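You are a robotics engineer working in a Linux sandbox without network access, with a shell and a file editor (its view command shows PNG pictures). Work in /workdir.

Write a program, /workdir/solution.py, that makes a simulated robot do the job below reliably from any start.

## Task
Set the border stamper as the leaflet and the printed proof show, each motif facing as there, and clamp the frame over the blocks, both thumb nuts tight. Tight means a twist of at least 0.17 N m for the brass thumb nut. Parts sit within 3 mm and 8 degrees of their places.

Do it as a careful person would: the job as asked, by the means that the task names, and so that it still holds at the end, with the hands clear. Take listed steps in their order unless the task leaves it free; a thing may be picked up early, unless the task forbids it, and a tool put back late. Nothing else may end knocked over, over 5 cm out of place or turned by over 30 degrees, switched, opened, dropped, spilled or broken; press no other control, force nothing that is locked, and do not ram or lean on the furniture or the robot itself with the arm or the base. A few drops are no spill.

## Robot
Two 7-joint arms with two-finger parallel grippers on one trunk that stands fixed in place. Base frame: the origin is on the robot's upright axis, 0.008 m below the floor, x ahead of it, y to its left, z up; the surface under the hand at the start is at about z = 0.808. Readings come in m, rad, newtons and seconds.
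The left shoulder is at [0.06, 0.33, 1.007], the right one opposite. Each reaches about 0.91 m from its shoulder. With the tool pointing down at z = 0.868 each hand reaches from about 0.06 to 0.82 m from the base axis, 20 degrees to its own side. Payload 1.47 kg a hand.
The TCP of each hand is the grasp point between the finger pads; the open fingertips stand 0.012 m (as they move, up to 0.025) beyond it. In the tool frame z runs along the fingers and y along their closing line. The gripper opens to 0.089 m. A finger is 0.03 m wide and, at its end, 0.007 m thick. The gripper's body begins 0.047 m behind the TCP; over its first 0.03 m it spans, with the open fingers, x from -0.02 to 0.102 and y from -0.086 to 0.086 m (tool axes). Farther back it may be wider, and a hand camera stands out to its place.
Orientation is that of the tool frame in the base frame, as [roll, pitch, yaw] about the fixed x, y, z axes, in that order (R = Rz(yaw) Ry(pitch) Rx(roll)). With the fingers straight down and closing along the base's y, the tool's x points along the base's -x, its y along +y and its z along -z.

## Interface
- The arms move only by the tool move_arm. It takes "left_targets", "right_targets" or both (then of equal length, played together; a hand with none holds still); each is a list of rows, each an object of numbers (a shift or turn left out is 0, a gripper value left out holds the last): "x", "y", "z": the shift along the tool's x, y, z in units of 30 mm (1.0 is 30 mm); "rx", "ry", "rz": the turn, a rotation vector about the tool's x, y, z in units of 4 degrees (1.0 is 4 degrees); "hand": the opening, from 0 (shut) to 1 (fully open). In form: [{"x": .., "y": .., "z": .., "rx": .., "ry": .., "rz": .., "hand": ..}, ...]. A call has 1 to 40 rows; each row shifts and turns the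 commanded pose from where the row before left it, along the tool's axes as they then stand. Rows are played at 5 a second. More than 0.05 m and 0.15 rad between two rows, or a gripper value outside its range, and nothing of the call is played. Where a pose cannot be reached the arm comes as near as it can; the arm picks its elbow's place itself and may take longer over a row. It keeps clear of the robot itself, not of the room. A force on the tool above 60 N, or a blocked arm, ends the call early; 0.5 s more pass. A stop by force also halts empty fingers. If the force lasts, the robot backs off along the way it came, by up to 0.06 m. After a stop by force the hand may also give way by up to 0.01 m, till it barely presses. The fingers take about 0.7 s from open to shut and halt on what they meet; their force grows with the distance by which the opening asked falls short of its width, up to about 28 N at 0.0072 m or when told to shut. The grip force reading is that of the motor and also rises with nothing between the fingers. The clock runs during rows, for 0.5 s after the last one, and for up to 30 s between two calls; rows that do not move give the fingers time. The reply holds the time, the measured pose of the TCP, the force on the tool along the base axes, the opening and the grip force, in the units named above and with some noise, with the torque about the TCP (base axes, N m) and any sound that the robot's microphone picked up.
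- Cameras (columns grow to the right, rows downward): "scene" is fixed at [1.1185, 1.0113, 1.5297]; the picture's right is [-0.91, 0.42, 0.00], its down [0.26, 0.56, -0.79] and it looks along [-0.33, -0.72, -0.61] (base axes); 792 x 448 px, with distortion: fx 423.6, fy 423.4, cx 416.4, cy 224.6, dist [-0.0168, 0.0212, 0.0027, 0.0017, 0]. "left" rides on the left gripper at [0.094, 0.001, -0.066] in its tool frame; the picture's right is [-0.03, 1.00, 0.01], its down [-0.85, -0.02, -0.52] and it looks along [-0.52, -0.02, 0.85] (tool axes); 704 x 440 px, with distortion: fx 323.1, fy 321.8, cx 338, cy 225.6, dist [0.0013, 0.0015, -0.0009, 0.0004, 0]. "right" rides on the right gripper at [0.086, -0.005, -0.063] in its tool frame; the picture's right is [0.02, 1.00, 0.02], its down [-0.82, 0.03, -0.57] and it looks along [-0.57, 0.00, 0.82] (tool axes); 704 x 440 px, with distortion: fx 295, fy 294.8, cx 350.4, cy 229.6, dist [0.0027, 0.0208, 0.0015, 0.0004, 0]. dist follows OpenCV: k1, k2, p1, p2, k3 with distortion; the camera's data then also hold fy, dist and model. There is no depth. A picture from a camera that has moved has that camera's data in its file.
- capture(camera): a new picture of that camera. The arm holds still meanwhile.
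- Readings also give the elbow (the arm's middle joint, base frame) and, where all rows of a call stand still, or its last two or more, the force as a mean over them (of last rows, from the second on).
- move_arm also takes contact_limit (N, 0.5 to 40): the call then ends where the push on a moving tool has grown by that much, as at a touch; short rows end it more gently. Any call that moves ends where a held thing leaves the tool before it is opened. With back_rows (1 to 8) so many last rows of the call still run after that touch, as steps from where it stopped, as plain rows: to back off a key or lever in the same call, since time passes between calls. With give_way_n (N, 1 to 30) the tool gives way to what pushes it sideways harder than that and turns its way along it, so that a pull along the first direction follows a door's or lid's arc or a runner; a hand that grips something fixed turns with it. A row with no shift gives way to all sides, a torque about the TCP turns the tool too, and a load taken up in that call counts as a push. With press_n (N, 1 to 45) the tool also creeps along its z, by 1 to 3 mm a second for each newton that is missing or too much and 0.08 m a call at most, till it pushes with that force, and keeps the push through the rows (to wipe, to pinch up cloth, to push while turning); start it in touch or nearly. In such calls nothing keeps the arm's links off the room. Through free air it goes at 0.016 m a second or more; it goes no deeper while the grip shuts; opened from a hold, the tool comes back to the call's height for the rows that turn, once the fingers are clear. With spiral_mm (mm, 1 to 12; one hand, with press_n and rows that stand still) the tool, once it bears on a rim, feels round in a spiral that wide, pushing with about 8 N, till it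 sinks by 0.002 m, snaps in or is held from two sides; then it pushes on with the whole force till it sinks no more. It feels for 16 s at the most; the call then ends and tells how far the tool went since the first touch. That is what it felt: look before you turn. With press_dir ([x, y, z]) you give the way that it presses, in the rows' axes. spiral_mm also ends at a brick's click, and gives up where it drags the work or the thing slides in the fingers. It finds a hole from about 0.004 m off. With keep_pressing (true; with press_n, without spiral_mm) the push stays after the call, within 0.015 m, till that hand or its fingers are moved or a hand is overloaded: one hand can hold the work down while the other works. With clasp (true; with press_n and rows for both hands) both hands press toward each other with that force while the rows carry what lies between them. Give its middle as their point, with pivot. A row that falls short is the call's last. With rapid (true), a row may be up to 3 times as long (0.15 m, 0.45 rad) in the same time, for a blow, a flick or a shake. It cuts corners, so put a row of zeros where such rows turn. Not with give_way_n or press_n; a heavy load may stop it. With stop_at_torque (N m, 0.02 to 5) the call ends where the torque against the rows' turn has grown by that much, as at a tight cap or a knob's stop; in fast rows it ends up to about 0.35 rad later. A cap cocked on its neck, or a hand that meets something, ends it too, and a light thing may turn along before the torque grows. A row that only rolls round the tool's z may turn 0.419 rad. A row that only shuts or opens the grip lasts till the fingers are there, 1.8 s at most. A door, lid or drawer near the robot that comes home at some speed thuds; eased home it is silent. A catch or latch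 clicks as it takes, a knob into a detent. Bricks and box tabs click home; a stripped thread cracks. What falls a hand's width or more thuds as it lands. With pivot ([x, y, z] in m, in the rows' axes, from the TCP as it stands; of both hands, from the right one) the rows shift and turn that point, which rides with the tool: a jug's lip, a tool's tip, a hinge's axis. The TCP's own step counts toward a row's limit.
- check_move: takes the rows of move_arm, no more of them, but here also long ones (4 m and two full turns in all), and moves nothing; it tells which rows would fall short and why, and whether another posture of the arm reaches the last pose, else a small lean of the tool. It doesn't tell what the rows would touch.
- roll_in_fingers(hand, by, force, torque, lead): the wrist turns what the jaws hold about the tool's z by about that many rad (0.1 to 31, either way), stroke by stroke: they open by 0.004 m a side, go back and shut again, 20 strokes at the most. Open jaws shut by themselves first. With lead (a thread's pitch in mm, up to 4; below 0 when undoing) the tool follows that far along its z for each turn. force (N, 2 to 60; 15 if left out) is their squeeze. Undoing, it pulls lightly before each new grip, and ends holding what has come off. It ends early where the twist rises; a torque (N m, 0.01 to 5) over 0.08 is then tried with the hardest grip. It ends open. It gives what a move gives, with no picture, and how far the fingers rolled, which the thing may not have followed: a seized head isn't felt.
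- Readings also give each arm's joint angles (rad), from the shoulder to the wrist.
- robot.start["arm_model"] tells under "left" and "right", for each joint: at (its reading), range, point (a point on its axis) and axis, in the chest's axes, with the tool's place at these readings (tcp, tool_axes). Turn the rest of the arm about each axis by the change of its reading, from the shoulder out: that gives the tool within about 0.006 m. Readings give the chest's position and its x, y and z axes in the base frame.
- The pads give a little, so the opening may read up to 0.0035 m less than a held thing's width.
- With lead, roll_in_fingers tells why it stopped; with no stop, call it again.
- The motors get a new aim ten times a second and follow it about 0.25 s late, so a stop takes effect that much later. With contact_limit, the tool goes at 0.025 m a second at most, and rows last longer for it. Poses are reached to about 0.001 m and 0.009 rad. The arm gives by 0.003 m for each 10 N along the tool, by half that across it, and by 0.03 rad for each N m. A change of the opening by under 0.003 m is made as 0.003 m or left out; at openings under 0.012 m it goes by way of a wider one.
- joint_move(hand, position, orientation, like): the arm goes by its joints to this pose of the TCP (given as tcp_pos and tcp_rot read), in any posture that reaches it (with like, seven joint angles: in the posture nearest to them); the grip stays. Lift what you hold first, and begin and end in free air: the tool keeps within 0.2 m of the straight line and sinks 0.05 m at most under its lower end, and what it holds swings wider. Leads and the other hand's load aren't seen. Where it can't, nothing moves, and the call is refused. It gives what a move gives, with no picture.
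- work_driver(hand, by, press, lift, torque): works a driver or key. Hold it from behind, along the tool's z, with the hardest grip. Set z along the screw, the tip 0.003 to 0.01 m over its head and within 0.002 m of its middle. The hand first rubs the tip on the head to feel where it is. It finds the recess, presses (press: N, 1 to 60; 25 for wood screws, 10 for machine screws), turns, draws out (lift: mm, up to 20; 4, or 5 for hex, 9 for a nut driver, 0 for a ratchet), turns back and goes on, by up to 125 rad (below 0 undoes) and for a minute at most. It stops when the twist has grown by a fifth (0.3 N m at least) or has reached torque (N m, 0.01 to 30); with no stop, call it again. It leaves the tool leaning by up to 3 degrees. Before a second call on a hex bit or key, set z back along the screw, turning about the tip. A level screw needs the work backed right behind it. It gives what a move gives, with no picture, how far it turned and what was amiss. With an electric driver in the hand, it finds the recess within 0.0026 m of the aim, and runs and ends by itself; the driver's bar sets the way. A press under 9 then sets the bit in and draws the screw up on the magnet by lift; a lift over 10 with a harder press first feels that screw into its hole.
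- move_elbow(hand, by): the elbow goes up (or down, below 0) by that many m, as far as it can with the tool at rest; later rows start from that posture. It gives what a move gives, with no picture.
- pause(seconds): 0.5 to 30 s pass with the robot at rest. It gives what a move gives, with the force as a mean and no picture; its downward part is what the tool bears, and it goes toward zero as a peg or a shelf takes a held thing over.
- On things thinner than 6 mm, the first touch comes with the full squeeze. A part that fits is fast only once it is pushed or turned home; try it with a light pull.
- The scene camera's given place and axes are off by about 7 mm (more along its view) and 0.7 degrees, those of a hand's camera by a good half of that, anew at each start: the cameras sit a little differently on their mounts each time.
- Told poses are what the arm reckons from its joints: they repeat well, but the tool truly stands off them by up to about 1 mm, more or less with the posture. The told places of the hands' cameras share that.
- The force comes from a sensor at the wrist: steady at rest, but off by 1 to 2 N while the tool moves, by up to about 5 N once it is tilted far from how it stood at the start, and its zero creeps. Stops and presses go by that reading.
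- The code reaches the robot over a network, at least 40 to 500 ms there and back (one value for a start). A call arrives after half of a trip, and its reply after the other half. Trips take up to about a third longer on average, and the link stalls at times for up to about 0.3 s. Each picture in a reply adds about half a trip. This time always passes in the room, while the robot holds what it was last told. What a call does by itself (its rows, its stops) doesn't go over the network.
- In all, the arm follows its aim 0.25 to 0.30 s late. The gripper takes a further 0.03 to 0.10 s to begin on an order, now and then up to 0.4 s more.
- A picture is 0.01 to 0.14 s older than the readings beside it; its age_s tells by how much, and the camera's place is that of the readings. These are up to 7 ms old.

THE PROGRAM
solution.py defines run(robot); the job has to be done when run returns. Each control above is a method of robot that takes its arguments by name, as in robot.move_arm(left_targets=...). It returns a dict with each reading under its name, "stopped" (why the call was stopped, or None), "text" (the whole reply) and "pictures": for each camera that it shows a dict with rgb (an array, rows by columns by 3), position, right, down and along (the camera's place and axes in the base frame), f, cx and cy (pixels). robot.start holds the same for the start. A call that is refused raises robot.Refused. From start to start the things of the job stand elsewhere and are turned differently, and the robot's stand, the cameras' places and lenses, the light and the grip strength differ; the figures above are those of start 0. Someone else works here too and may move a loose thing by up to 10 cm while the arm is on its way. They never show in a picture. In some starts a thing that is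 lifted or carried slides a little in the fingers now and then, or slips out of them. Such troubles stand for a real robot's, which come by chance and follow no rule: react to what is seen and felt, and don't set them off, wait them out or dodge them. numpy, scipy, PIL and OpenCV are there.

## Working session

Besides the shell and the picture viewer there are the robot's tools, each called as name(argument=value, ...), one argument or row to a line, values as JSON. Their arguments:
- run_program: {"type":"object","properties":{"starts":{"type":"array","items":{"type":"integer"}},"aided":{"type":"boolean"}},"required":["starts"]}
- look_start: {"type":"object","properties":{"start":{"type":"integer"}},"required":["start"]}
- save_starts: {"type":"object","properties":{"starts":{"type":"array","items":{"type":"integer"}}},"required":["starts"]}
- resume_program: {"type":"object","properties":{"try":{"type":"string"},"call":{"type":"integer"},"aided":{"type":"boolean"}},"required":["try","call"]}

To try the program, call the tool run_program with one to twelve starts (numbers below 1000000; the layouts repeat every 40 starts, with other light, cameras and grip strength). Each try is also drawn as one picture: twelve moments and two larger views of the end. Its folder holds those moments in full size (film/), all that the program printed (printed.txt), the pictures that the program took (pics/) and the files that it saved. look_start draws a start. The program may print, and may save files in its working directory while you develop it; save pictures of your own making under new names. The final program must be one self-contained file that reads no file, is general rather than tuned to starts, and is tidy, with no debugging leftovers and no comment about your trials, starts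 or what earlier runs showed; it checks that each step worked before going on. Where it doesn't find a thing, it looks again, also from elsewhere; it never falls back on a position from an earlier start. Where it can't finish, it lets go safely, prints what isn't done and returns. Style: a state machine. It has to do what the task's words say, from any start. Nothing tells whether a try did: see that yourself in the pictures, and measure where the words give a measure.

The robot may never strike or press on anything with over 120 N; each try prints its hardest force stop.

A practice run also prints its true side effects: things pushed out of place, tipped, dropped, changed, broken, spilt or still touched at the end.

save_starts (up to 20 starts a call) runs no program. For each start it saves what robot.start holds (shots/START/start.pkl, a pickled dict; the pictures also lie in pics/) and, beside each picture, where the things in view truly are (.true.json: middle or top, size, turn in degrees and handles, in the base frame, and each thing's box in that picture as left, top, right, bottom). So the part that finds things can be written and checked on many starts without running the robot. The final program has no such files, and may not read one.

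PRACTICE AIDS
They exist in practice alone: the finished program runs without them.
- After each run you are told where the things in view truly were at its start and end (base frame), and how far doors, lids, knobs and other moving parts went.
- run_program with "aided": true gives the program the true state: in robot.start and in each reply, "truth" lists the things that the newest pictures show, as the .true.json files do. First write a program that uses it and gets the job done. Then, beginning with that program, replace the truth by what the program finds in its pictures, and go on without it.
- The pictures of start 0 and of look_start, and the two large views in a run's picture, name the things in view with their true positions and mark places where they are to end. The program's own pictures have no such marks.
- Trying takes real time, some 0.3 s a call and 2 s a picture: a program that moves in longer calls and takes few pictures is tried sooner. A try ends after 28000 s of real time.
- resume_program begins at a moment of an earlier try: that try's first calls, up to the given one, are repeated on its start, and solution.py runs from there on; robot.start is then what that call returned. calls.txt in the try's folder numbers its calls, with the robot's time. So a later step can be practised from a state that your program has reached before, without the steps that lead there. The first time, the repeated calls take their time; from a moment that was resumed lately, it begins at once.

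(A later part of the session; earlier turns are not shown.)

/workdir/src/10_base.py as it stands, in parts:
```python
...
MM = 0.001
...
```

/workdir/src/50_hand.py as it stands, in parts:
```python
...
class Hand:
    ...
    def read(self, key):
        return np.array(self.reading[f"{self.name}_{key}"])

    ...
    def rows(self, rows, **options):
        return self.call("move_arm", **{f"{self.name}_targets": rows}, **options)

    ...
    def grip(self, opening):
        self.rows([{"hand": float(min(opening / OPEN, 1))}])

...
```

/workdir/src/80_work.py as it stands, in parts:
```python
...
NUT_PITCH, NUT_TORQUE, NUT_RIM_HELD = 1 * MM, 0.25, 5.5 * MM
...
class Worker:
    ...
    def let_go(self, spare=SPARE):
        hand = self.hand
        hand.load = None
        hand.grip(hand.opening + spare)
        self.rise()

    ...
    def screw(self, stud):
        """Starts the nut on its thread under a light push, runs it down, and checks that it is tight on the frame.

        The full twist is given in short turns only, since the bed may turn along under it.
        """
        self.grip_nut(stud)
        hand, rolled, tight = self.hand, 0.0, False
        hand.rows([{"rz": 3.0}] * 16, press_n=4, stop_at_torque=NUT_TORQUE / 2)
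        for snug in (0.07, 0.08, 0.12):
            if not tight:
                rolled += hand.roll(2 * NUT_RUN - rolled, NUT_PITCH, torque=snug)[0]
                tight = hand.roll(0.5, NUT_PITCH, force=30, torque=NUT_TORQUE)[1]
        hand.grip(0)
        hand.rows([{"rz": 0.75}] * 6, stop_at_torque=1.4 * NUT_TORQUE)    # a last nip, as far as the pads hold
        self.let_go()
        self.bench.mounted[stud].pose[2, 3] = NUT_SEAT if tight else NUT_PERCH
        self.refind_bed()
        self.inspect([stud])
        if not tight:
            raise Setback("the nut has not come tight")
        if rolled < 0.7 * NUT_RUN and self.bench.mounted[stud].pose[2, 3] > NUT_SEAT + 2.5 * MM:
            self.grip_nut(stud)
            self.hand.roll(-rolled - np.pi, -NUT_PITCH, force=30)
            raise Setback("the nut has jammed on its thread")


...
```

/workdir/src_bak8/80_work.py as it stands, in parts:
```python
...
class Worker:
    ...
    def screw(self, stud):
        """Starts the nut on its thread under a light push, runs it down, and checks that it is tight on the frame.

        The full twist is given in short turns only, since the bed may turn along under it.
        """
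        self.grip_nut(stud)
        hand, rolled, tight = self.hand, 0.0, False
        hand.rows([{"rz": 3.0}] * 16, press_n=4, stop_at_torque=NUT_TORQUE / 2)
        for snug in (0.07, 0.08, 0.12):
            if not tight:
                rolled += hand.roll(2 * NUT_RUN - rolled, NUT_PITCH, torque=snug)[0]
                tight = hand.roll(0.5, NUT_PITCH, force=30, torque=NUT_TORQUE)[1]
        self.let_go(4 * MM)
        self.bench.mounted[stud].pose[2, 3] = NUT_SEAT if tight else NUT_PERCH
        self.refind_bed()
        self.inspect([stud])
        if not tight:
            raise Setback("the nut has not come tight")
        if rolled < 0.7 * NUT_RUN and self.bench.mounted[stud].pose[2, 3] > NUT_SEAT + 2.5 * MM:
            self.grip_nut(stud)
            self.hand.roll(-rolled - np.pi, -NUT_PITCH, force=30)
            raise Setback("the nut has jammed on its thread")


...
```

run_program(
  starts=[82,84,86,89,90,91],
  aided=true,
)

```text
start 82: the program ran to its end; ended at 1660 s after 589 calls; force stops 0; side effects: none; picture: runs/060_start82/film.png
truly, at the start (base frame, m): stamper bed middle [0.715, 0.251, 0.812], turned -90.0 degrees; green leaf block middle [0.723, 0.03, 0.815], turned -137.0 degrees; blue flower block middle [0.621, -0.18, 0.815], turned -94.0 degrees; green leaf block middle [0.658, -0.109, 0.815], turned 34.0 degrees; yellow diamond block middle [0.584, -0.227, 0.806], turned 102.0 degrees; red heart block middle [0.6, -0.113, 0.815], turned 68.0 degrees; yellow diamond block middle [0.732, -0.065, 0.815], turned 67.0 degrees; green leaf block middle [0.64, -0.238, 0.806], turned 87.0 degrees; blue flower block middle [0.682, -0.054, 0.815], turned 144.0 degrees; green leaf block middle [0.727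, -0.225, 0.806], turned 169.0 degrees; clamp frame middle [0.614, 0.213, 0.81], turned -155.0 degrees; brass thumb nut middle [0.794, -0.147, 0.802], turned 17.0 degrees; brass thumb nut middle [0.604, 0.011, 0.81], turned 96.0 degrees; proof board middle [0.6, 0.232, 0.803], turned -83.0 degrees
truly, at the end (base frame, m): stamper bed middle [0.72, 0.245, 0.812], turned -91.0 degrees; green leaf block middle [0.72, 0.185, 0.816], turned 89.0 degrees; blue flower block middle [0.722, 0.334, 0.816], turned 179.0 degrees; green leaf block middle [0.718, 0.125, 0.816], turned -91.0 degrees; yellow diamond block middle [0.721, 0.274, 0.816], turned -91.0 degrees; red heart block middle [0.721, 0.244, 0.816], turned -91.0 degrees; yellow diamond block middle [0.72, 0.215, 0.816], turned -91.0 degrees; green leaf block middle [0.721, 0.304, 0.816], turned -91.0 degrees; blue flower block middle [0.719, 0.155, 0.816], turned 89.0 degrees; green leaf block middle [0.722, 0.364, 0.816], turned 89.0 degrees; clamp frame middle [0.721, 0.245, 0.815], turned -91.0 degrees; brass thumb nut middle [0.718, 0.087, 0.826], turned -92.0 degrees; brass thumb nut middle [0.722, 0.403, 0.826], turned -167.0 degrees
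truly, parts that move: spray button slides from 0 (shut) to 5 (open) mm: -0 at the start, -0 to -0 on the way, -0 at the end; steam dial turns from 0 (shut) to 120 (open) degrees: 0 at the start, 0 to 0 on the way, 0 at the end; filler flap turns from 0 (shut) to 125 (open) degrees: 0 at the start, 0 to 0 on the way, 0 at the end; trigger turns from 0 (shut) to 17 (open) degrees: -0 at the start, -0 to -0 on the way, -0 at the end; heat dial turns from 0 (shut) to 270 (open) degrees: 0 at the start, 0 to 0 on the way, 0 at the end
[589] The stamper is set and clamped.

start 84: the program ran to its end; ended at 2059 s after 635 calls; force stops 0; side effects: none; picture: runs/060_start84/film.png
truly, at the start (base frame, m): stamper bed middle [0.413, 0.578, 0.814], turned -91.0 degrees; green leaf block middle [0.265, 0.34, 0.808], turned 138.0 degrees; blue flower block middle [0.377, 0.228, 0.816], turned 28.0 degrees; green leaf block middle [0.446, 0.227, 0.816], turned -78.0 degrees; yellow diamond block middle [0.403, 0.344, 0.808], turned 168.0 degrees; red heart block middle [0.473, 0.016, 0.808], turned -112.0 degrees; yellow diamond block middle [0.431, 0.169, 0.816], turned 154.0 degrees; green leaf block middle [0.474, 0.138, 0.816], turned -125.0 degrees; blue flower block middle [0.383, 0.159, 0.816], turned -71.0 degrees; green leaf block middle [0.489, 0.297, 0.808], turned -64.0 degrees; clamp frame middle [0.3, 0.559, 0.813], turned -116.0 degrees; brass thumb nut middle [0.336, 0.169, 0.811], turned 116.0 degrees; brass thumb nut middle [0.315, 0.097, 0.811], turned 76.0 degrees; filling cup middle [0.552, -0.016, 0.844], turned 121.0 degrees; block board middle [0.384, 0.204, 0.8], turned -83.0 degrees; proof board middle [0.303,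 0.559, 0.804], turned -88.0 degrees
truly, at the end (base frame, m): stamper bed middle [0.417, 0.577, 0.814], turned -91.0 degrees; green leaf block middle [0.419, 0.637, 0.818], turned -91.0 degrees; blue flower block middle [0.415, 0.488, 0.818], turned -1.0 degrees; green leaf block middle [0.415, 0.457, 0.818], turned -91.0 degrees; yellow diamond block middle [0.418, 0.607, 0.818], turned -91.0 degrees; red heart block middle [0.418, 0.577, 0.818], turned -91.0 degrees; yellow diamond block middle [0.417, 0.547, 0.818], turned 89.0 degrees; green leaf block middle [0.416, 0.517, 0.818], turned 89.0 degrees; blue flower block middle [0.419, 0.667, 0.818], turned -1.0 degrees; green leaf block middle [0.42, 0.697, 0.818], turned 89.0 degrees; clamp frame middle [0.418, 0.577, 0.816], turned -91.0 degrees; brass thumb nut middle [0.414, 0.419, 0.828], turned 143.0 degrees; brass thumb nut middle [0.42, 0.735, 0.828], turned 162.0 degrees; proof board middle [0.303, 0.559, 0.804], turned -88.0 degrees
truly, parts that move: spray button slides from 0 (shut) to 5 (open) mm: -0 at the start, -0 to -0 on the way, -0 at the end; steam dial turns from 0 (shut) to 120 (open) degrees: 0 at the start, 0 to 0 on the way, 0 at the end; filler flap turns from 0 (shut) to 125 (open) degrees: 0 at the start, 0 to 0 on the way, 0 at the end; trigger turns from 0 (shut) to 17 (open) degrees: -0 at the start, -0 to -0 on the way, -0 at the end; heat dial turns from 0 (shut) to 270 (open) degrees: 0 at the start, 0 to 0 on the way, 0 at the end
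[236] PULL_BED: the bed has slipped out of the fingers
[584] RETURN_BED: the bed has slipped out of the fingers
[635] The stamper is set and clamped.

start 86: the program ran to its end; ended at 1631 s after 554 calls; force stops 0; side effects: bs nut1 was turned back after it was tightened; picture: runs/060_start86/film.png
truly, at the start (base frame, m): stamper bed middle [0.761, 0.04, 0.809], turned -137.0 degrees; green leaf block middle [0.404, -0.171, 0.812], turned 177.0 degrees; blue flower block middle [0.461, -0.357, 0.803], turned -107.0 degrees; green leaf block middle [0.331, -0.253, 0.803], turned 67.0 degrees; yellow diamond block middle [0.623, -0.152, 0.803], turned 30.0 degrees; red heart block middle [0.462, -0.039, 0.812], turned 117.0 degrees; yellow diamond block middle [0.559, -0.228, 0.803], turned 110.0 degrees; green leaf block middle [0.478, -0.174, 0.812], turned -65.0 degrees; blue flower block middle [0.458, -0.226, 0.812], turned -173.0 degrees; green leaf block middle [0.582, -0.068, 0.807], turned -54.0 degrees; clamp frame middle [0.703, 0.122, 0.812], turned -130.0 degrees; brass thumb nut middle [0.381, -0.085, 0.799], turned 90.0 degrees; brass thumb nut middle [0.368, -0.31, 0.799], turned -49.0 degrees; filling cup middle [0.447, -0.453, 0.839], turned 25.0 degrees; block board middle [0.479, -0.159, 0.796], turned -124.0 degrees; trigger middle [0.564, -0.533, 0.941], turned to -0.0 degrees (shut 0.0, open 17.0)
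truly, at the end (base frame, m): stamper bed middle [0.761, 0.039, 0.809], turned -137.0 degrees; green leaf block middle [0.805, 0.079, 0.813], turned -137.0 degrees; blue flower block middle [0.827, 0.099, 0.813], turned -137.0 degrees; green leaf block middle [0.849, 0.12, 0.813], turned 43.0 degrees; yellow diamond block middle [0.74, 0.019, 0.813], turned 43.0 degrees; red heart block middle [0.761, 0.039, 0.813], turned -137.0 degrees; yellow diamond block middle [0.783, 0.059, 0.813], turned -137.0 degrees; green leaf block middle [0.717, -0.001, 0.813], turned 43.0 degrees; blue flower block middle [0.695, -0.021, 0.813], turned 133.0 degrees; green leaf block middle [0.673, -0.042, 0.813], turned -137.0 degrees; clamp frame middle [0.761, 0.038, 0.812], turned 43.0 degrees; brass thumb nut middle [0.645, -0.068, 0.823], turned 144.0 degrees; brass thumb nut middle [0.878, 0.146, 0.823], turned -66.0 degrees; trigger middle [0.564, -0.533, 0.941], turned to -0.0 degrees (shut 0.0, open 17.0); filling cup middle [0.447, -0.453, 0.839], turned 25.0 degrees; water sprayer middle [0.562, -0.553, 0.889], turned -94.0 degrees
truly, parts that move: trigger turns from 0 (shut) to 17 (open) degrees: -0 at the start, -0 to -0 on the way, -0 at the end; spray button slides from 0 (shut) to 5 (open) mm: -0 at the start, -0 to -0 on the way, -0 at the end; filler flap turns from 0 (shut) to 125 (open) degrees: 0 at the start, 0 to 0 on the way, 0 at the end; steam dial turns from 0 (shut) to 120 (open) degrees: 0 at the start, 0 to 0 on the way, 0 at the end
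[554] The stamper is set and clamped.

start 89: the program ran to its end; ended at 1796 s after 640 calls; force stops 0; side effects: none; picture: runs/060_start89/film.png
truly, at the start (base frame, m): stamper bed middle [0.778, 0.064, 0.819], turned -140.0 degrees; green leaf block middle [0.419, 0.019, 0.813], turned 132.0 degrees; blue flower block middle [0.522, -0.102, 0.821], turned 85.0 degrees; green leaf block middle [0.403, -0.19, 0.818], turned 41.0 degrees; yellow diamond block middle [0.511, -0.015, 0.821], turned 112.0 degrees; red heart block middle [0.417, -0.124, 0.821], turned 159.0 degrees; yellow diamond block middle [0.564, -0.173, 0.813], turned -157.0 degrees; green leaf block middle [0.413, -0.262, 0.813], turned 79.0 degrees; blue flower block middle [0.606, -0.078, 0.821], turned 171.0 degrees; green leaf block middle [0.324, -0.181, 0.813], turned -53.0 degrees; clamp frame middle [0.715, 0.15, 0.822], turned -133.0 degrees; brass thumb nut middle [0.33, -0.052, 0.809], turned 10.0 degrees; brass thumb nut middle [0.568, -0.024, 0.817], turned -36.0 degrees; filling cup middle [0.418, -0.361, 0.849], turned 41.0 degrees; block board middle [0.482, -0.09, 0.806], turned -139.0 degrees; trigger middle [0.522, -0.491, 0.951], turned to -0.0 degrees (shut 0.0, open 17.0)
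truly, at the end (base frame, m): stamper bed middle [0.777, 0.062, 0.819], turned -140.0 degrees; green leaf block middle [0.868, 0.139, 0.823], turned 40.0 degrees; blue flower block middle [0.708, 0.005, 0.823], turned 130.0 degrees; green leaf block middle [0.685, -0.015, 0.823], turned -140.0 degrees; yellow diamond block middle [0.799, 0.081, 0.823], turned -140.0 degrees; red heart block middle [0.776, 0.062, 0.823], turned -140.0 degrees; yellow diamond block middle [0.754, 0.043, 0.823], turned -140.0 degrees; green leaf block middle [0.822, 0.1, 0.823], turned -140.0 degrees; blue flower block middle [0.845, 0.119, 0.823], turned -140.0 degrees; green leaf block middle [0.731, 0.024, 0.823], turned 40.0 degrees; clamp frame middle [0.777, 0.062, 0.822], turned -140.0 degrees; brass thumb nut middle [0.898, 0.163, 0.833], turned -60.0 degrees; brass thumb nut middle [0.655, -0.04, 0.833], turned 84.0 degrees; trigger middle [0.522, -0.491, 0.951], turned to -0.0 degrees (shut 0.0, open 17.0); water sprayer middle [0.503, -0.496, 0.899], turned -164.0 degrees; filling cup middle [0.418, -0.361, 0.849], turned 41.0 degrees
truly, parts that move: trigger turns from 0 (shut) to 17 (open) degrees: -0 at the start, -0 to -0 on the way, -0 at the end; spray button slides from 0 (shut) to 5 (open) mm: -0 at the start, -0 to -0 on the way, -0 at the end; steam dial turns from 0 (shut) to 120 (open) degrees: 0 at the start, 0 to 0 on the way, 0 at the end
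[258] SET_BLOCK: stopped in row 4 (right hand): the held thing left the tool; the commanded pose is now the measured
[339] PUT_FRAME: stopped in row 8 (left hand): the held thing left the tool; the commanded pose is now the measured 
[640] The stamper is set and clamped.

start 90: the program ran to its end; ended at 1844 s after 592 calls; force stops 0; side effects: none; picture: runs/060_start90/film.png
truly, at the start (base frame, m): stamper bed middle [0.811, 0.102, 0.81], turned -141.0 degrees; green leaf block middle [0.566, -0.011, 0.812], turned -90.0 degrees; blue flower block middle [0.657, -0.124, 0.804], turned -159.0 degrees; green leaf block middle [0.571, -0.213, 0.804], turned 70.0 degrees; yellow diamond block middle [0.682, -0.071, 0.804], turned 146.0 degrees; red heart block middle [0.464, -0.266, 0.804], turned -87.0 degrees; yellow diamond block middle [0.49, -0.097, 0.812], turned 25.0 degrees; green leaf block middle [0.537, 0.046, 0.812], turned 78.0 degrees; blue flower block middle [0.545, -0.078, 0.812], turned -167.0 degrees; green leaf block middle [0.361, -0.131, 0.804], turned -77.0 degrees; clamp frame middle [0.717, 0.158, 0.808], turned 171.0 degrees; brass thumb nut middle [0.435, -0.176, 0.8], turned -28.0 degrees; brass thumb nut middle [0.444, -0.071, 0.808], turned 156.0 degrees; block board middle [0.52, -0.084, 0.797], turned -137.0 degrees; filling cup middle [0.491, -0.382, 0.84], turned -4.0 degrees; trigger middle [0.566, -0.475, 0.942], turned to -0.0 degrees (shut 0.0, open 17.0)
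truly, at the end (base frame, m): stamper bed middle [0.813, 0.099, 0.81], turned -140.0 degrees; green leaf block middle [0.72, 0.023, 0.814], turned -140.0 degrees; blue flower block middle [0.881, 0.156, 0.814], turned -140.0 degrees; green leaf block middle [0.766, 0.061, 0.814], turned 40.0 degrees; yellow diamond block middle [0.835, 0.118, 0.814], turned -140.0 degrees; red heart block middle [0.812, 0.099, 0.814], turned -141.0 degrees; yellow diamond block middle [0.789, 0.08, 0.814], turned 40.0 degrees; green leaf block middle [0.858, 0.137, 0.814], turned -140.0 degrees; blue flower block middle [0.743, 0.042, 0.814], turned -140.0 degrees; green leaf block middle [0.905, 0.175, 0.814], turned 40.0 degrees; clamp frame middle [0.813, 0.098, 0.813], turned -140.0 degrees; brass thumb nut middle [0.934, 0.199, 0.824], turned -146.0 degrees; brass thumb nut middle [0.691, -0.002, 0.824], turned -156.0 degrees; trigger middle [0.566, -0.475, 0.942], turned to -0.0 degrees (shut 0.0, open 17.0); filling cup middle [0.491, -0.382, 0.84], turned -4.0 degrees; water sprayer middle [0.575, -0.493, 0.89], turned -64.0 degrees
truly, parts that move: trigger turns from 0 (shut) to 17 (open) degrees: -0 at the start, -0 to -0 on the way, -0 at the end; spray button slides from 0 (shut) to 5 (open) mm: -0 at the start, -0 to -0 on the way, -0 at the end; steam dial turns from 0 (shut) to 120 (open) degrees: 0 at the start, 0 to 0 on the way, 0 at the end
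[541] RETURN_BED: the bed did not slide: stopped in row 30 (right hand): the held thing left the tool; the commanded
[592] The stamper is set and clamped.

start 91: the program ran to its end; ended at 1884 s after 604 calls; force stops 0; side effects: bs nut1 was turned back after it was tightened; picture: runs/060_start91/film.png
truly, at the start (base frame, m): stamper bed middle [0.781, 0.237, 0.827], turned -131.0 degrees; green leaf block middle [0.388, -0.099, 0.822], turned -38.0 degrees; blue flower block middle [0.333, -0.01, 0.822], turned 178.0 degrees; green leaf block middle [0.502, -0.096, 0.83], turned -93.0 degrees; yellow diamond block middle [0.393, 0.099, 0.822], turned 98.0 degrees; red heart block middle [0.49, 0.213, 0.822], turned -155.0 degrees; yellow diamond block middle [0.542, 0.038, 0.83], turned -46.0 degrees; green leaf block middle [0.425, 0.142, 0.822], turned 141.0 degrees; blue flower block middle [0.609, 0.047, 0.83], turned -167.0 degrees; green leaf block middle [0.618, -0.02, 0.822], turned 138.0 degrees; clamp frame middle [0.704, 0.328, 0.826], turned -95.0 degrees; brass thumb nut middle [0.312, -0.072, 0.817], turned 15.0 degrees; brass thumb nut middle [0.514, 0.139, 0.826], turned -90.0 degrees; filling cup middle [0.478, -0.24, 0.857], turned 52.0 degrees; block board middle [0.514, 0.038, 0.814], turned -129.0 degrees; trigger middle [0.634, -0.314, 0.96], turned to -0.0 degrees (shut 0.0, open 17.0)
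truly, at the end (base frame, m): stamper bed middle [0.779, 0.233, 0.827], turned -132.0 degrees; green leaf block middle [0.7, 0.143, 0.832], turned -132.0 degrees; blue flower block middle [0.839, 0.3, 0.832], turned -42.0 degrees; green leaf block middle [0.819, 0.278, 0.832], turned -132.0 degrees; yellow diamond block middle [0.799, 0.255, 0.832], turned -130.0 degrees; red heart block middle [0.78, 0.233, 0.832], turned -132.0 degrees; yellow diamond block middle [0.76, 0.211, 0.832], turned -132.0 degrees; green leaf block middle [0.858, 0.323, 0.832], turned 48.0 degrees; blue flower block middle [0.72, 0.166, 0.832], turned -42.0 degrees; green leaf block middle [0.739, 0.188, 0.832], turned 48.0 degrees; clamp frame middle [0.779, 0.232, 0.83], turned -132.0 degrees; brass thumb nut middle [0.884, 0.351, 0.841], turned 92.0 degrees; brass thumb nut middle [0.675, 0.115, 0.841], turned 18.0 degrees; creased tea-dyed calico middle [0.54, -0.65, 0.861], its own corners [[0.533, -0.468, 0.861], [0.374, -0.679, 0.861], [0.539, -0.815, 0.861], [0.699, -0.607, 0.861]], 100% lying open
truly, parts that move: trigger turns from 0 (shut) to 17 (open) degrees: -0 at the start, -0 to -0 on the way, -0 at the end; spray button slides from 0 (shut) to 5 (open) mm: -0 at the start, -0 to -0 on the way, -0 at the end; steam dial turns from 0 (shut) to 120 (open) degrees: 0 at the start, 0 to 0 on the way, 0 at the end
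[188] SET_BLOCK: the leaf is not where it was
[604] The stamper is set and clamped.
```

```bash
cd /workdir && grep -aH "NIP\|LOOSEN\|NOTE\|CRASH\|EMPTYF\|!!" runs/060*/log.txt | cut -c10-200
```

```text
start82/log.txt:[389 p67 1056s] NIP True hand -3 nut,bed [-2.  0.] T -0.16 0.0252 0.0252
start82/log.txt:[464 p78 1372s] NIP True hand -2 nut,bed [0. 0.] T -0.06 0.0252 0.0252
start82/log.txt:[509 p92 1453s] LOOSEN 0:0.03 0:*-0.21 1:*-0.21 2:*-0.09 3:*-0.09 4:*-0.26 5:*-0.23
start82/log.txt:[546 p103 1515s] LOOSEN -1:0.13 -1:0.13 -1:0.30 2:0.20 7:0.18 11:0.07 15:0.06
start82/log.txt:[589 p110 1660s] !! The stamper is set and clamped. 
start84/log.txt:[236 p40 670s] !! PULL_BED: the bed has slipped out of the fingers 
start84/log.txt:[425 p71 1352s] NIP False hand -18 nut,bed [0. 0.] T 0.09 0.0251 0.0257
start84/log.txt:[483 p81 1643s] NIP False hand -18 nut,bed [-1.  0.] T 0.11 0.0251 0.026
start84/log.txt:[527 p95 1735s] LOOSEN 0:0.06 0:0.10 0:*-0.05 1:*-0.09 2:*-0.11 4:*-0.14 7:0.17
start84/log.txt:[561 p106 1794s] LOOSEN 1:*-0.05 1:*-0.06 1:*-0.06 1:*-0.07 1:*-0.08 1:*-0.08 1:*-0.10
start84/log.txt:[584 p110 1861s] !! RETURN_BED: the bed has slipped out of the fingers 
start84/log.txt:[635 p120 2059s] !! The stamper is set and clamped. 
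start86/log.txt:[380 p66 1062s] NIP True hand -3 nut,bed [-2.  0.] T -0.25 0.0252 0.0252
start86/log.txt:[429 p76 1331s] NIP True hand -3 nut,bed [-3.  0.] T -0.32 0.0259 0.0259
start86/log.txt:[474 p90 1408s] LOOSEN 2:*-0.18 3:*-0.23 4:*-0.21 6:*-0.21 10:0.13 13:0.06 18:0.03
start86/log.txt:[510 p101 1469s] LOOSEN 1:*-0.27 2:*-0.28 3:*-0.28 4:*-0.20 5:*-0.28 5:*-0.21 6:*-0.18
start86/log.txt:[554 p108 1631s] !! The stamper is set and clamped. 
start89/log.txt:[258 p46 636s] !! SET_BLOCK: stopped in row 4 (right hand): the held thing left the tool; the commanded pose is now the measured one 
start89/log.txt:[339 p63 826s] !! PUT_FRAME: stopped in row 8 (left hand): the held thing left the tool; the commanded pose is now the measured one 
start89/log.txt:[459 p88 1253s] NIP True hand -1 nut,bed [0. 0.] T -0.28 0.0252 0.0252
start89/log.txt:[517 p98 1510s] NIP True hand -5 nut,bed [-3.  0.] T -0.33 0.0252 0.0252
start89/log.txt:[561 p112 1590s] LOOSEN 1:*-0.30 1:*-0.22 1:*-0.20 2:*-0.26 3:*-0.36 4:*-0.34 4:*-0.24
start89/log.txt:[595 p123 1650s] LOOSEN 1:*-0.29 2:*-0.32 3:*-0.22 4:*-0.28 5:*-0.14 6:*-0.20 8:*-0.15
start89/log.txt:[640 p130 1796s] !! The stamper is set and clamped. 
start90/log.txt:[389 p71 1151s] NIP True hand -4 nut,bed [-1.  0.] T -0.09 0.0251 0.0251
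start90/log.txt:[440 p81 1429s] NIP True hand -4 nut,bed [-2.  0.] T -0.14 0.0251 0.0251
start90/log.txt:[485 p95 1520s] LOOSEN 0:*-0.21 0:*-0.21 0:0.17 0:0.08 0:0.12 0:*-0.18 2:*-0.18
start90/log.txt:[519 p106 1588s] LOOSEN 0:*-0.13 0:*-0.16 0:*-0.17 0:*-0.18 0:*-0.18 0:*-0.18 0:*-0.20
start90/log.txt:[541 p110 1667s] !! RETURN_BED: the bed did not slide: stopped in row 30 (right hand): the held thing left the tool; the commanded pose is now the measured one 
start90/log.txt:[592 p120 1844s] !! The stamper is set and clamped. 
start91/log.txt:[188 p38 538s] !! SET_BLOCK: the leaf is not where it was 
start91/log.txt:[431 p82 1288s] NIP True hand -4 nut,bed [-2.  0.] T -0.11 0.0252 0.0252
start91/log.txt:[485 p92 1574s] NIP True hand -3 nut,bed [-1.  0.] T -0.06 0.0252 0.0256
start91/log.txt:[528 p106 1666s] LOOSEN 0:0.03 0:*-0.15 0:*-0.02 1:*-0.16 1:*-0.16 3:*-0.18 4:*-0.21
start91/log.txt:[563 p117 1733s] LOOSEN 1:0.05 1:0.18 2:0.29 6:0.21 10:0.16 14:-0.01 18:-0.04
start91/log.txt:[604 p124 1884s] !! The stamper is set and clamped. 
```

```bash
cd /workdir && python - <<'E'
p='src/80_work.py'; s=open(p).read()
b='''        hand.grip(0)
        hand.rows([{"rz": 0.75}] * 6, stop_at_torque=1.4 * NUT_TORQUE)    # a last nip, as far as the pads hold
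        self.let_go()
'''
assert b in s; s=s.replace(b,"        self.let_go(4 * MM)\n"); open(p,'w').write(s)
E
diff -r src src_bak8; cat src/10_base.py src/60_bench.py
```

```text
diff -r src/80_work.py src_bak8/80_work.py
11c11
< PECKS = [np.array([np.cos(2.4 * k), 0.55 * np.sin(2.4 * k)]) * k ** 0.6 * 0.6 * MM for k in range(36)]
---
> PECKS = [np.array([np.cos(2.4 * k), 0.55 * np.sin(2.4 * k)]) * k ** 0.6 * 0.6 * MM for k in range(28)]
"""Sets the border stamper after its printed proof and clamps it with frame and thumb nuts.

Lengths are in metres and angles in radians; a pose is a 4 x 4 matrix in the base frame.
The file runs from geometry over seeing, moving and planning to the state machine, Job.
"""
import collections
import contextlib
import enum
import functools
import itertools
from dataclasses import dataclass, replace

import cv2
import numpy as np
from scipy import ndimage
from scipy.spatial import cKDTree
from scipy.spatial.transform import Rotation

MM = 0.001
DEG = np.pi / 180
X, Y, Z = np.eye(3)


# ---------------------------------------------------------------- geometry

def unit(v):
    return v / np.maximum(np.linalg.norm(v, axis=-1, keepdims=True), 1e-12)


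def dot(a, b):
    return (a * b).sum(-1)


def wrap(angle):
    return (angle + np.pi) % (2 * np.pi) - np.pi


def shift(x=0.0, y=0.0, z=0.0):
    pose = np.eye(4)
    pose[:3, 3] = x, y, z
    return pose


def turn(vector):
    pose = np.eye(4)
    pose[:3, :3] = cv2.Rodrigues(np.array(vector, float))[0]
    return pose


def flat_pose(position, yaw):
    return shift(*position) @ turn(Z * yaw)


def inv(pose):
    return np.linalg.inv(pose)


def apply(pose, points):
    """Points through one pose, or through each pose of a stack."""
    moved = np.asarray(points) @ np.swapaxes(pose[..., :3, :3], -1, -2)
    return moved + (pose[:3, 3] if pose.ndim == 2 else pose[..., None, :3, 3])


def place_of(pose):
    return pose[..., :3, 3]


def yaw_of(pose):
    return np.arctan2(pose[..., 1, 0], pose[..., 0, 0])


def tilt_of(pose):
    return np.arccos(np.clip(pose[..., 2, 2], -1, 1))


def turn_of(pose):
    return Rotation.from_matrix(pose[:3, :3]).as_rotvec()


def gap(a, b):
    """Distance and angle between two poses."""
    step = inv(a) @ b
    return np.linalg.norm(place_of(step)), np.linalg.norm(turn_of(step))


def swing(a, b):
    """Rotation vector of the shortest turn from direction a to direction b."""
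    axis = np.cross(a, b)
    if np.linalg.norm(axis) < 1e-9:
        return np.zeros(3) if a @ b > 0 else np.pi * unit(np.cross(a, np.roll(a, 1) + X))
    return unit(axis) * np.arctan2(np.linalg.norm(axis), a @ b)


def lifted(pose, by):
    return shift(z=by) @ pose


def at_height(pose, z):
    return shift(z=z - pose[2, 3]) @ pose


def levelled(pose):
    return flat_pose(place_of(pose), yaw_of(pose))


def grid(*axes):
    return np.stack(np.meshgrid(*axes, indexing="ij"), -1).reshape(-1, len(axes))


def blocked(points, rays, normals, offsets):
    """Which of the segments from the points along the rays pass through a convex solid."""
    rate = rays @ normals.T + 1e-12
    reach = (offsets - 0.2 * MM - points @ normals.T) / rate
    return np.where(rate < 0, reach, 0).max(-1) < np.where(rate > 0, reach, 1).min(-1)


@dataclass
class Box:
    """A box between two corners, given in the axes of a pose."""
    pose: np.ndarray
    low: np.ndarray
    high: np.ndarray

    @classmethod
    def slab(cls, length, width, bottom, top, x=0.0, y=0.0):
        return cls(np.eye(4), np.array([x - length / 2, y - width / 2, bottom]),
                   np.array([x + length / 2, y + width / 2, top]))

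    def at(self, pose):
        return Box(pose @ self.pose, self.low, self.high)

    def centre(self):
        return apply(self.pose, (self.low + self.high) / 2)

    def corners(self):
        return apply(self.pose, grid(*zip(self.low, self.high)))

    def distance(self, points, axes=3):
        """Signed distance of points; with two axes, that from the box's outline."""
        local = apply(inv(self.pose), points)
        out = np.maximum(self.low - local, local - self.high)[..., :axes]
        return np.linalg.norm(np.maximum(out, 0), axis=-1) + np.minimum(out.max(-1), 0)

    def hides(self, points, eye):
        points, eye = apply(inv(self.pose), points), apply(inv(self.pose), eye)
        return blocked(points, eye - points, np.r_[np.eye(3), -np.eye(3)], np.r_[self.high, -self.low])


def clearance(ours, theirs):
    """The least gap between two lists of boxes, along their separating axes; below 0 where they overlap."""
    (centres, axes, halves), (others, other_axes, other_halves) = (
        map(np.array, zip(*[(box.centre, box.pose[:3, :3].T, (box.high - box.low) / 2) for box in boxes]))
        for boxes in (ours, theirs))
    a, b = np.broadcast_arrays(axes[:, None], other_axes[None])
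    crossed = np.cross(a[:, :, :, None], b[:, :, None]).reshape(*a.shape[:2], 9, 3)
    ways = np.swapaxes(np.concatenate([a, b, unit(crossed)], 2), 2, 3)
    apart = abs((others[None] - centres[:, None])[:, :, None] @ ways)
    spans = halves[:, None, None] @ abs(a @ ways) + other_halves[None, :, None] @ abs(b @ ways)
    return (apart - spans).max(-1).min()


def placed(boxes, pose):
    return [box.at(pose) for box in boxes]


class Setback(Exception):
    """A step did not work out; the job looks at the table anew and goes on from there."""


class Shortfall(Setback):
    """An arm could not go all the way."""


class Stuck(Exception):
    """The job cannot be finished."""


# ---------------------------------------------------------------- what is known of the table

class Bench:
    """Where the things are.

    home is the pose in which the bed was found: its x runs from the leaflet towards the blocks,
    its y towards the back of the table, and its origin lies on the table top. edge is a like pose on the front edge.
    """
    TABLE = Box.slab(3, 3, -0.5, 0)
    LEAFLET = Box.slab(0.5, 0.3, 0, 0.28, x=-0.44, y=-0.09)
    KEPT_CLEAR = [Box.slab(0.5, 1, 0, 0.28, x=-0.445),         # the leaflet's side
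                  Box.slab(2, 0.5, 0, 0.21, y=0.42),           # the back, with iron and sprayer
                  Box.slab(0.7, 0.4, 0, 0.02, x=-0.15, y=0.28)]  # the ironing pad
    LOW_CLUTTER = Box.slab(2, 0.5, 0, 0.047, y=0.27)
    BRINK = 0.11    # what is dropped nearer than this to the edge may bounce off the table

    def __init__(self, bed):
        self.bed, self.home = bed, levelled(bed.pose)
        self.frame = self.proof = self.board = self.edge = self.cup = None
        self.loose = []
        self.mounted = {}

    def at(self, x, y, z=0.0):
        return self.home @ shift(x, y, z)

    @property
    def boards(self):
        return [board for board in (self.proof, self.board) if board]

    @property
    def clapper(self):
        """A box round all the places, behind the block board, where the clapper may lie."""
        back = apply(inv(self.home), self.board.corners())[:, 1].max()
        return Box.slab(0.18, 0.3, 0, 0.047, x=0.46, y=back + 0.165).at(self.home)

    def level(self, points):
        """The height of the table or board under the points."""
        on_board = np.any([board.distance(points, 2) < 0 for board in self.boards], 0)
        return self.home[2, 3] + BOARD_TOP * on_board

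    def inland(self, points):
        """How far the points lie from the table's front edge."""
        return apply(inv(self.edge), points)[..., 1]

    def off_proof(self, pose):
        """A pose of the bed, swung about its heel till the proof board and the frame leave room for a finger."""
        corners = apply(pose, raised(rectangle(FINGER_WIDTH, BED_WIDTH, STUDS[1]), 0))
        beside = [(self.proof, 21 * MM)] + [(box, 28 * MM) for box in self.frame_boxes()]
        lack = max(room - box.distance(corners, 2).min() for box, room in beside)
        return pose @ shift(HEEL) @ turn(Z * np.clip(lack, 0, 28 * MM) / (STUDS[1] - HEEL)) @ shift(-HEEL)

    def stands(self, part):
        """Whether a part stands upright on the table or on a board."""
        return tilt_of(part.pose) < DEG and abs(part.pose[2, 3] - self.level(part.middle)) < MM

    def unsunk(self, part):
        """A part's pose, raised if it seems to reach into the surface under it."""
        return lifted(part.pose, max(self.level(part.points).min() - part.points[:, 2].min(), 0))

    def remember(self, thing):
        if thing.kind == "frame":
            self.frame = thing
        else:
            self.loose.append(thing)

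    def forget(self, thing):
        self.loose = [part for part in self.loose if part is not thing]
        if thing is self.frame:
            self.frame = None

    def stock(self, least_fit=0.0):
        """How many parts of each kind are known, loose or mounted."""
        return collections.Counter(part.kind for part in [*self.loose, *self.mounted.values()] if part.fit >= least_fit)

    def weed(self, wanted):
        """Forgets doubtful sightings of those kinds of which all that are wanted are known for sure."""
        lacking = wanted - self.stock(GOOD_FIT)
        self.loose = [part for part in self.loose if part.fit >= GOOD_FIT or part.kind in lacking]

    @property
    def stamper(self):
        return Stamper(self.mounted.values())

    def stamper_boxes(self):
        return placed(self.stamper.boxes, self.bed.pose)

    def on_bed(self, key):
        return Thing(self.mounted[key].kind, self.bed.pose @ self.mounted[key].pose)

    def over_bed(self):
        return [Box.slab(BED_LENGTH, BED_WIDTH - 10 * MM, BED_TOP, 0.1).at(self.bed.pose)]

    def parts_in(self, boxes):
        return [part for part in self.loose if clearance(part.boxes, boxes) < 0]

    def near_cup(self, point, reach):
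        return self.cup is not None and np.linalg.norm((point - self.cup)[:2]) < reach

    def fixtures(self):
        """Boxes of all that is not to be touched, the table itself aside."""
        boxes = placed(self.KEPT_CLEAR, self.home) + self.boards
        if self.proof:
            boxes += [Box.slab(10 * MM, 48 * MM, 0, REST_TOP, x, 25 * MM).at(self.proof.pose)
                      for x in (-88 * MM, 88 * MM)]
        if self.cup is not None:
            boxes += [Box.slab(0.084, 0.036, 0, CUP_TOP).at(flat_pose(self.cup, k * np.pi / 4)) for k in range(4)]
        return boxes

    def frame_boxes(self):
        return self.frame.boxes if self.frame else []

    def lying_boxes(self, without=None):
        return [box for thing in self.loose + [self.frame] if thing and thing is not without for box in thing.boxes]

    def obstacles(self, without=None):
        stamper = [] if without is self.bed else self.stamper_boxes()
        return [self.TABLE.at(self.home)] + self.fixtures() + stamper + self.lying_boxes(without)

    def hiders(self, near, without=None):
        """Boxes that may hide something within a hand's width of a point."""
        boxes = self.stamper_boxes() + self.lying_boxes(without)
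        return [box for box in boxes if 2 * MM < box.distance(near) < 0.1]

    def free_spots(self, part, shunned=()):
        """A few spots, well apart, where the part can stand with room for the fingers; each with its cost."""
        spots = apply(self.edge, raised(grid(np.arange(-0.1, 0.55, 0.006), np.arange(0.045, 0.24, 0.006)), 0))
        edges = np.array([board.distance(spots, 2) for board in self.boards])
        flat = ((edges < -22 * MM) | (edges > 30 * MM)).all(0)
        others = [box for box in self.obstacles(part)[1:] if not any(box is board for board in self.boards)]
        room = np.min([box.distance(spots, 2) for box in [*others, *shunned, self.LOW_CLUTTER.at(self.home)]], 0)
        costs = (45 * MM - room).clip(0, None) / 0.02 + np.linalg.norm(spots - part.middle, axis=1)
        costs += 2 * np.linalg.norm(spots[:, :2] - BETWEEN_HANDS, axis=1)
        costs += (self.BRINK - self.inland(spots)).clip(0, None) / 0.05
        chosen = []
        for index in np.argsort(costs):
            apart = (np.linalg.norm(spots[chosen] - spots[index], axis=1) > 0.05).all()
            if flat[index] and room[index] > 25 * MM and apart:
                chosen.append(index)
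        return [(np.r_[spots[index, :2], self.level(spots[index])], costs[index]) for index in chosen[:7]]
```

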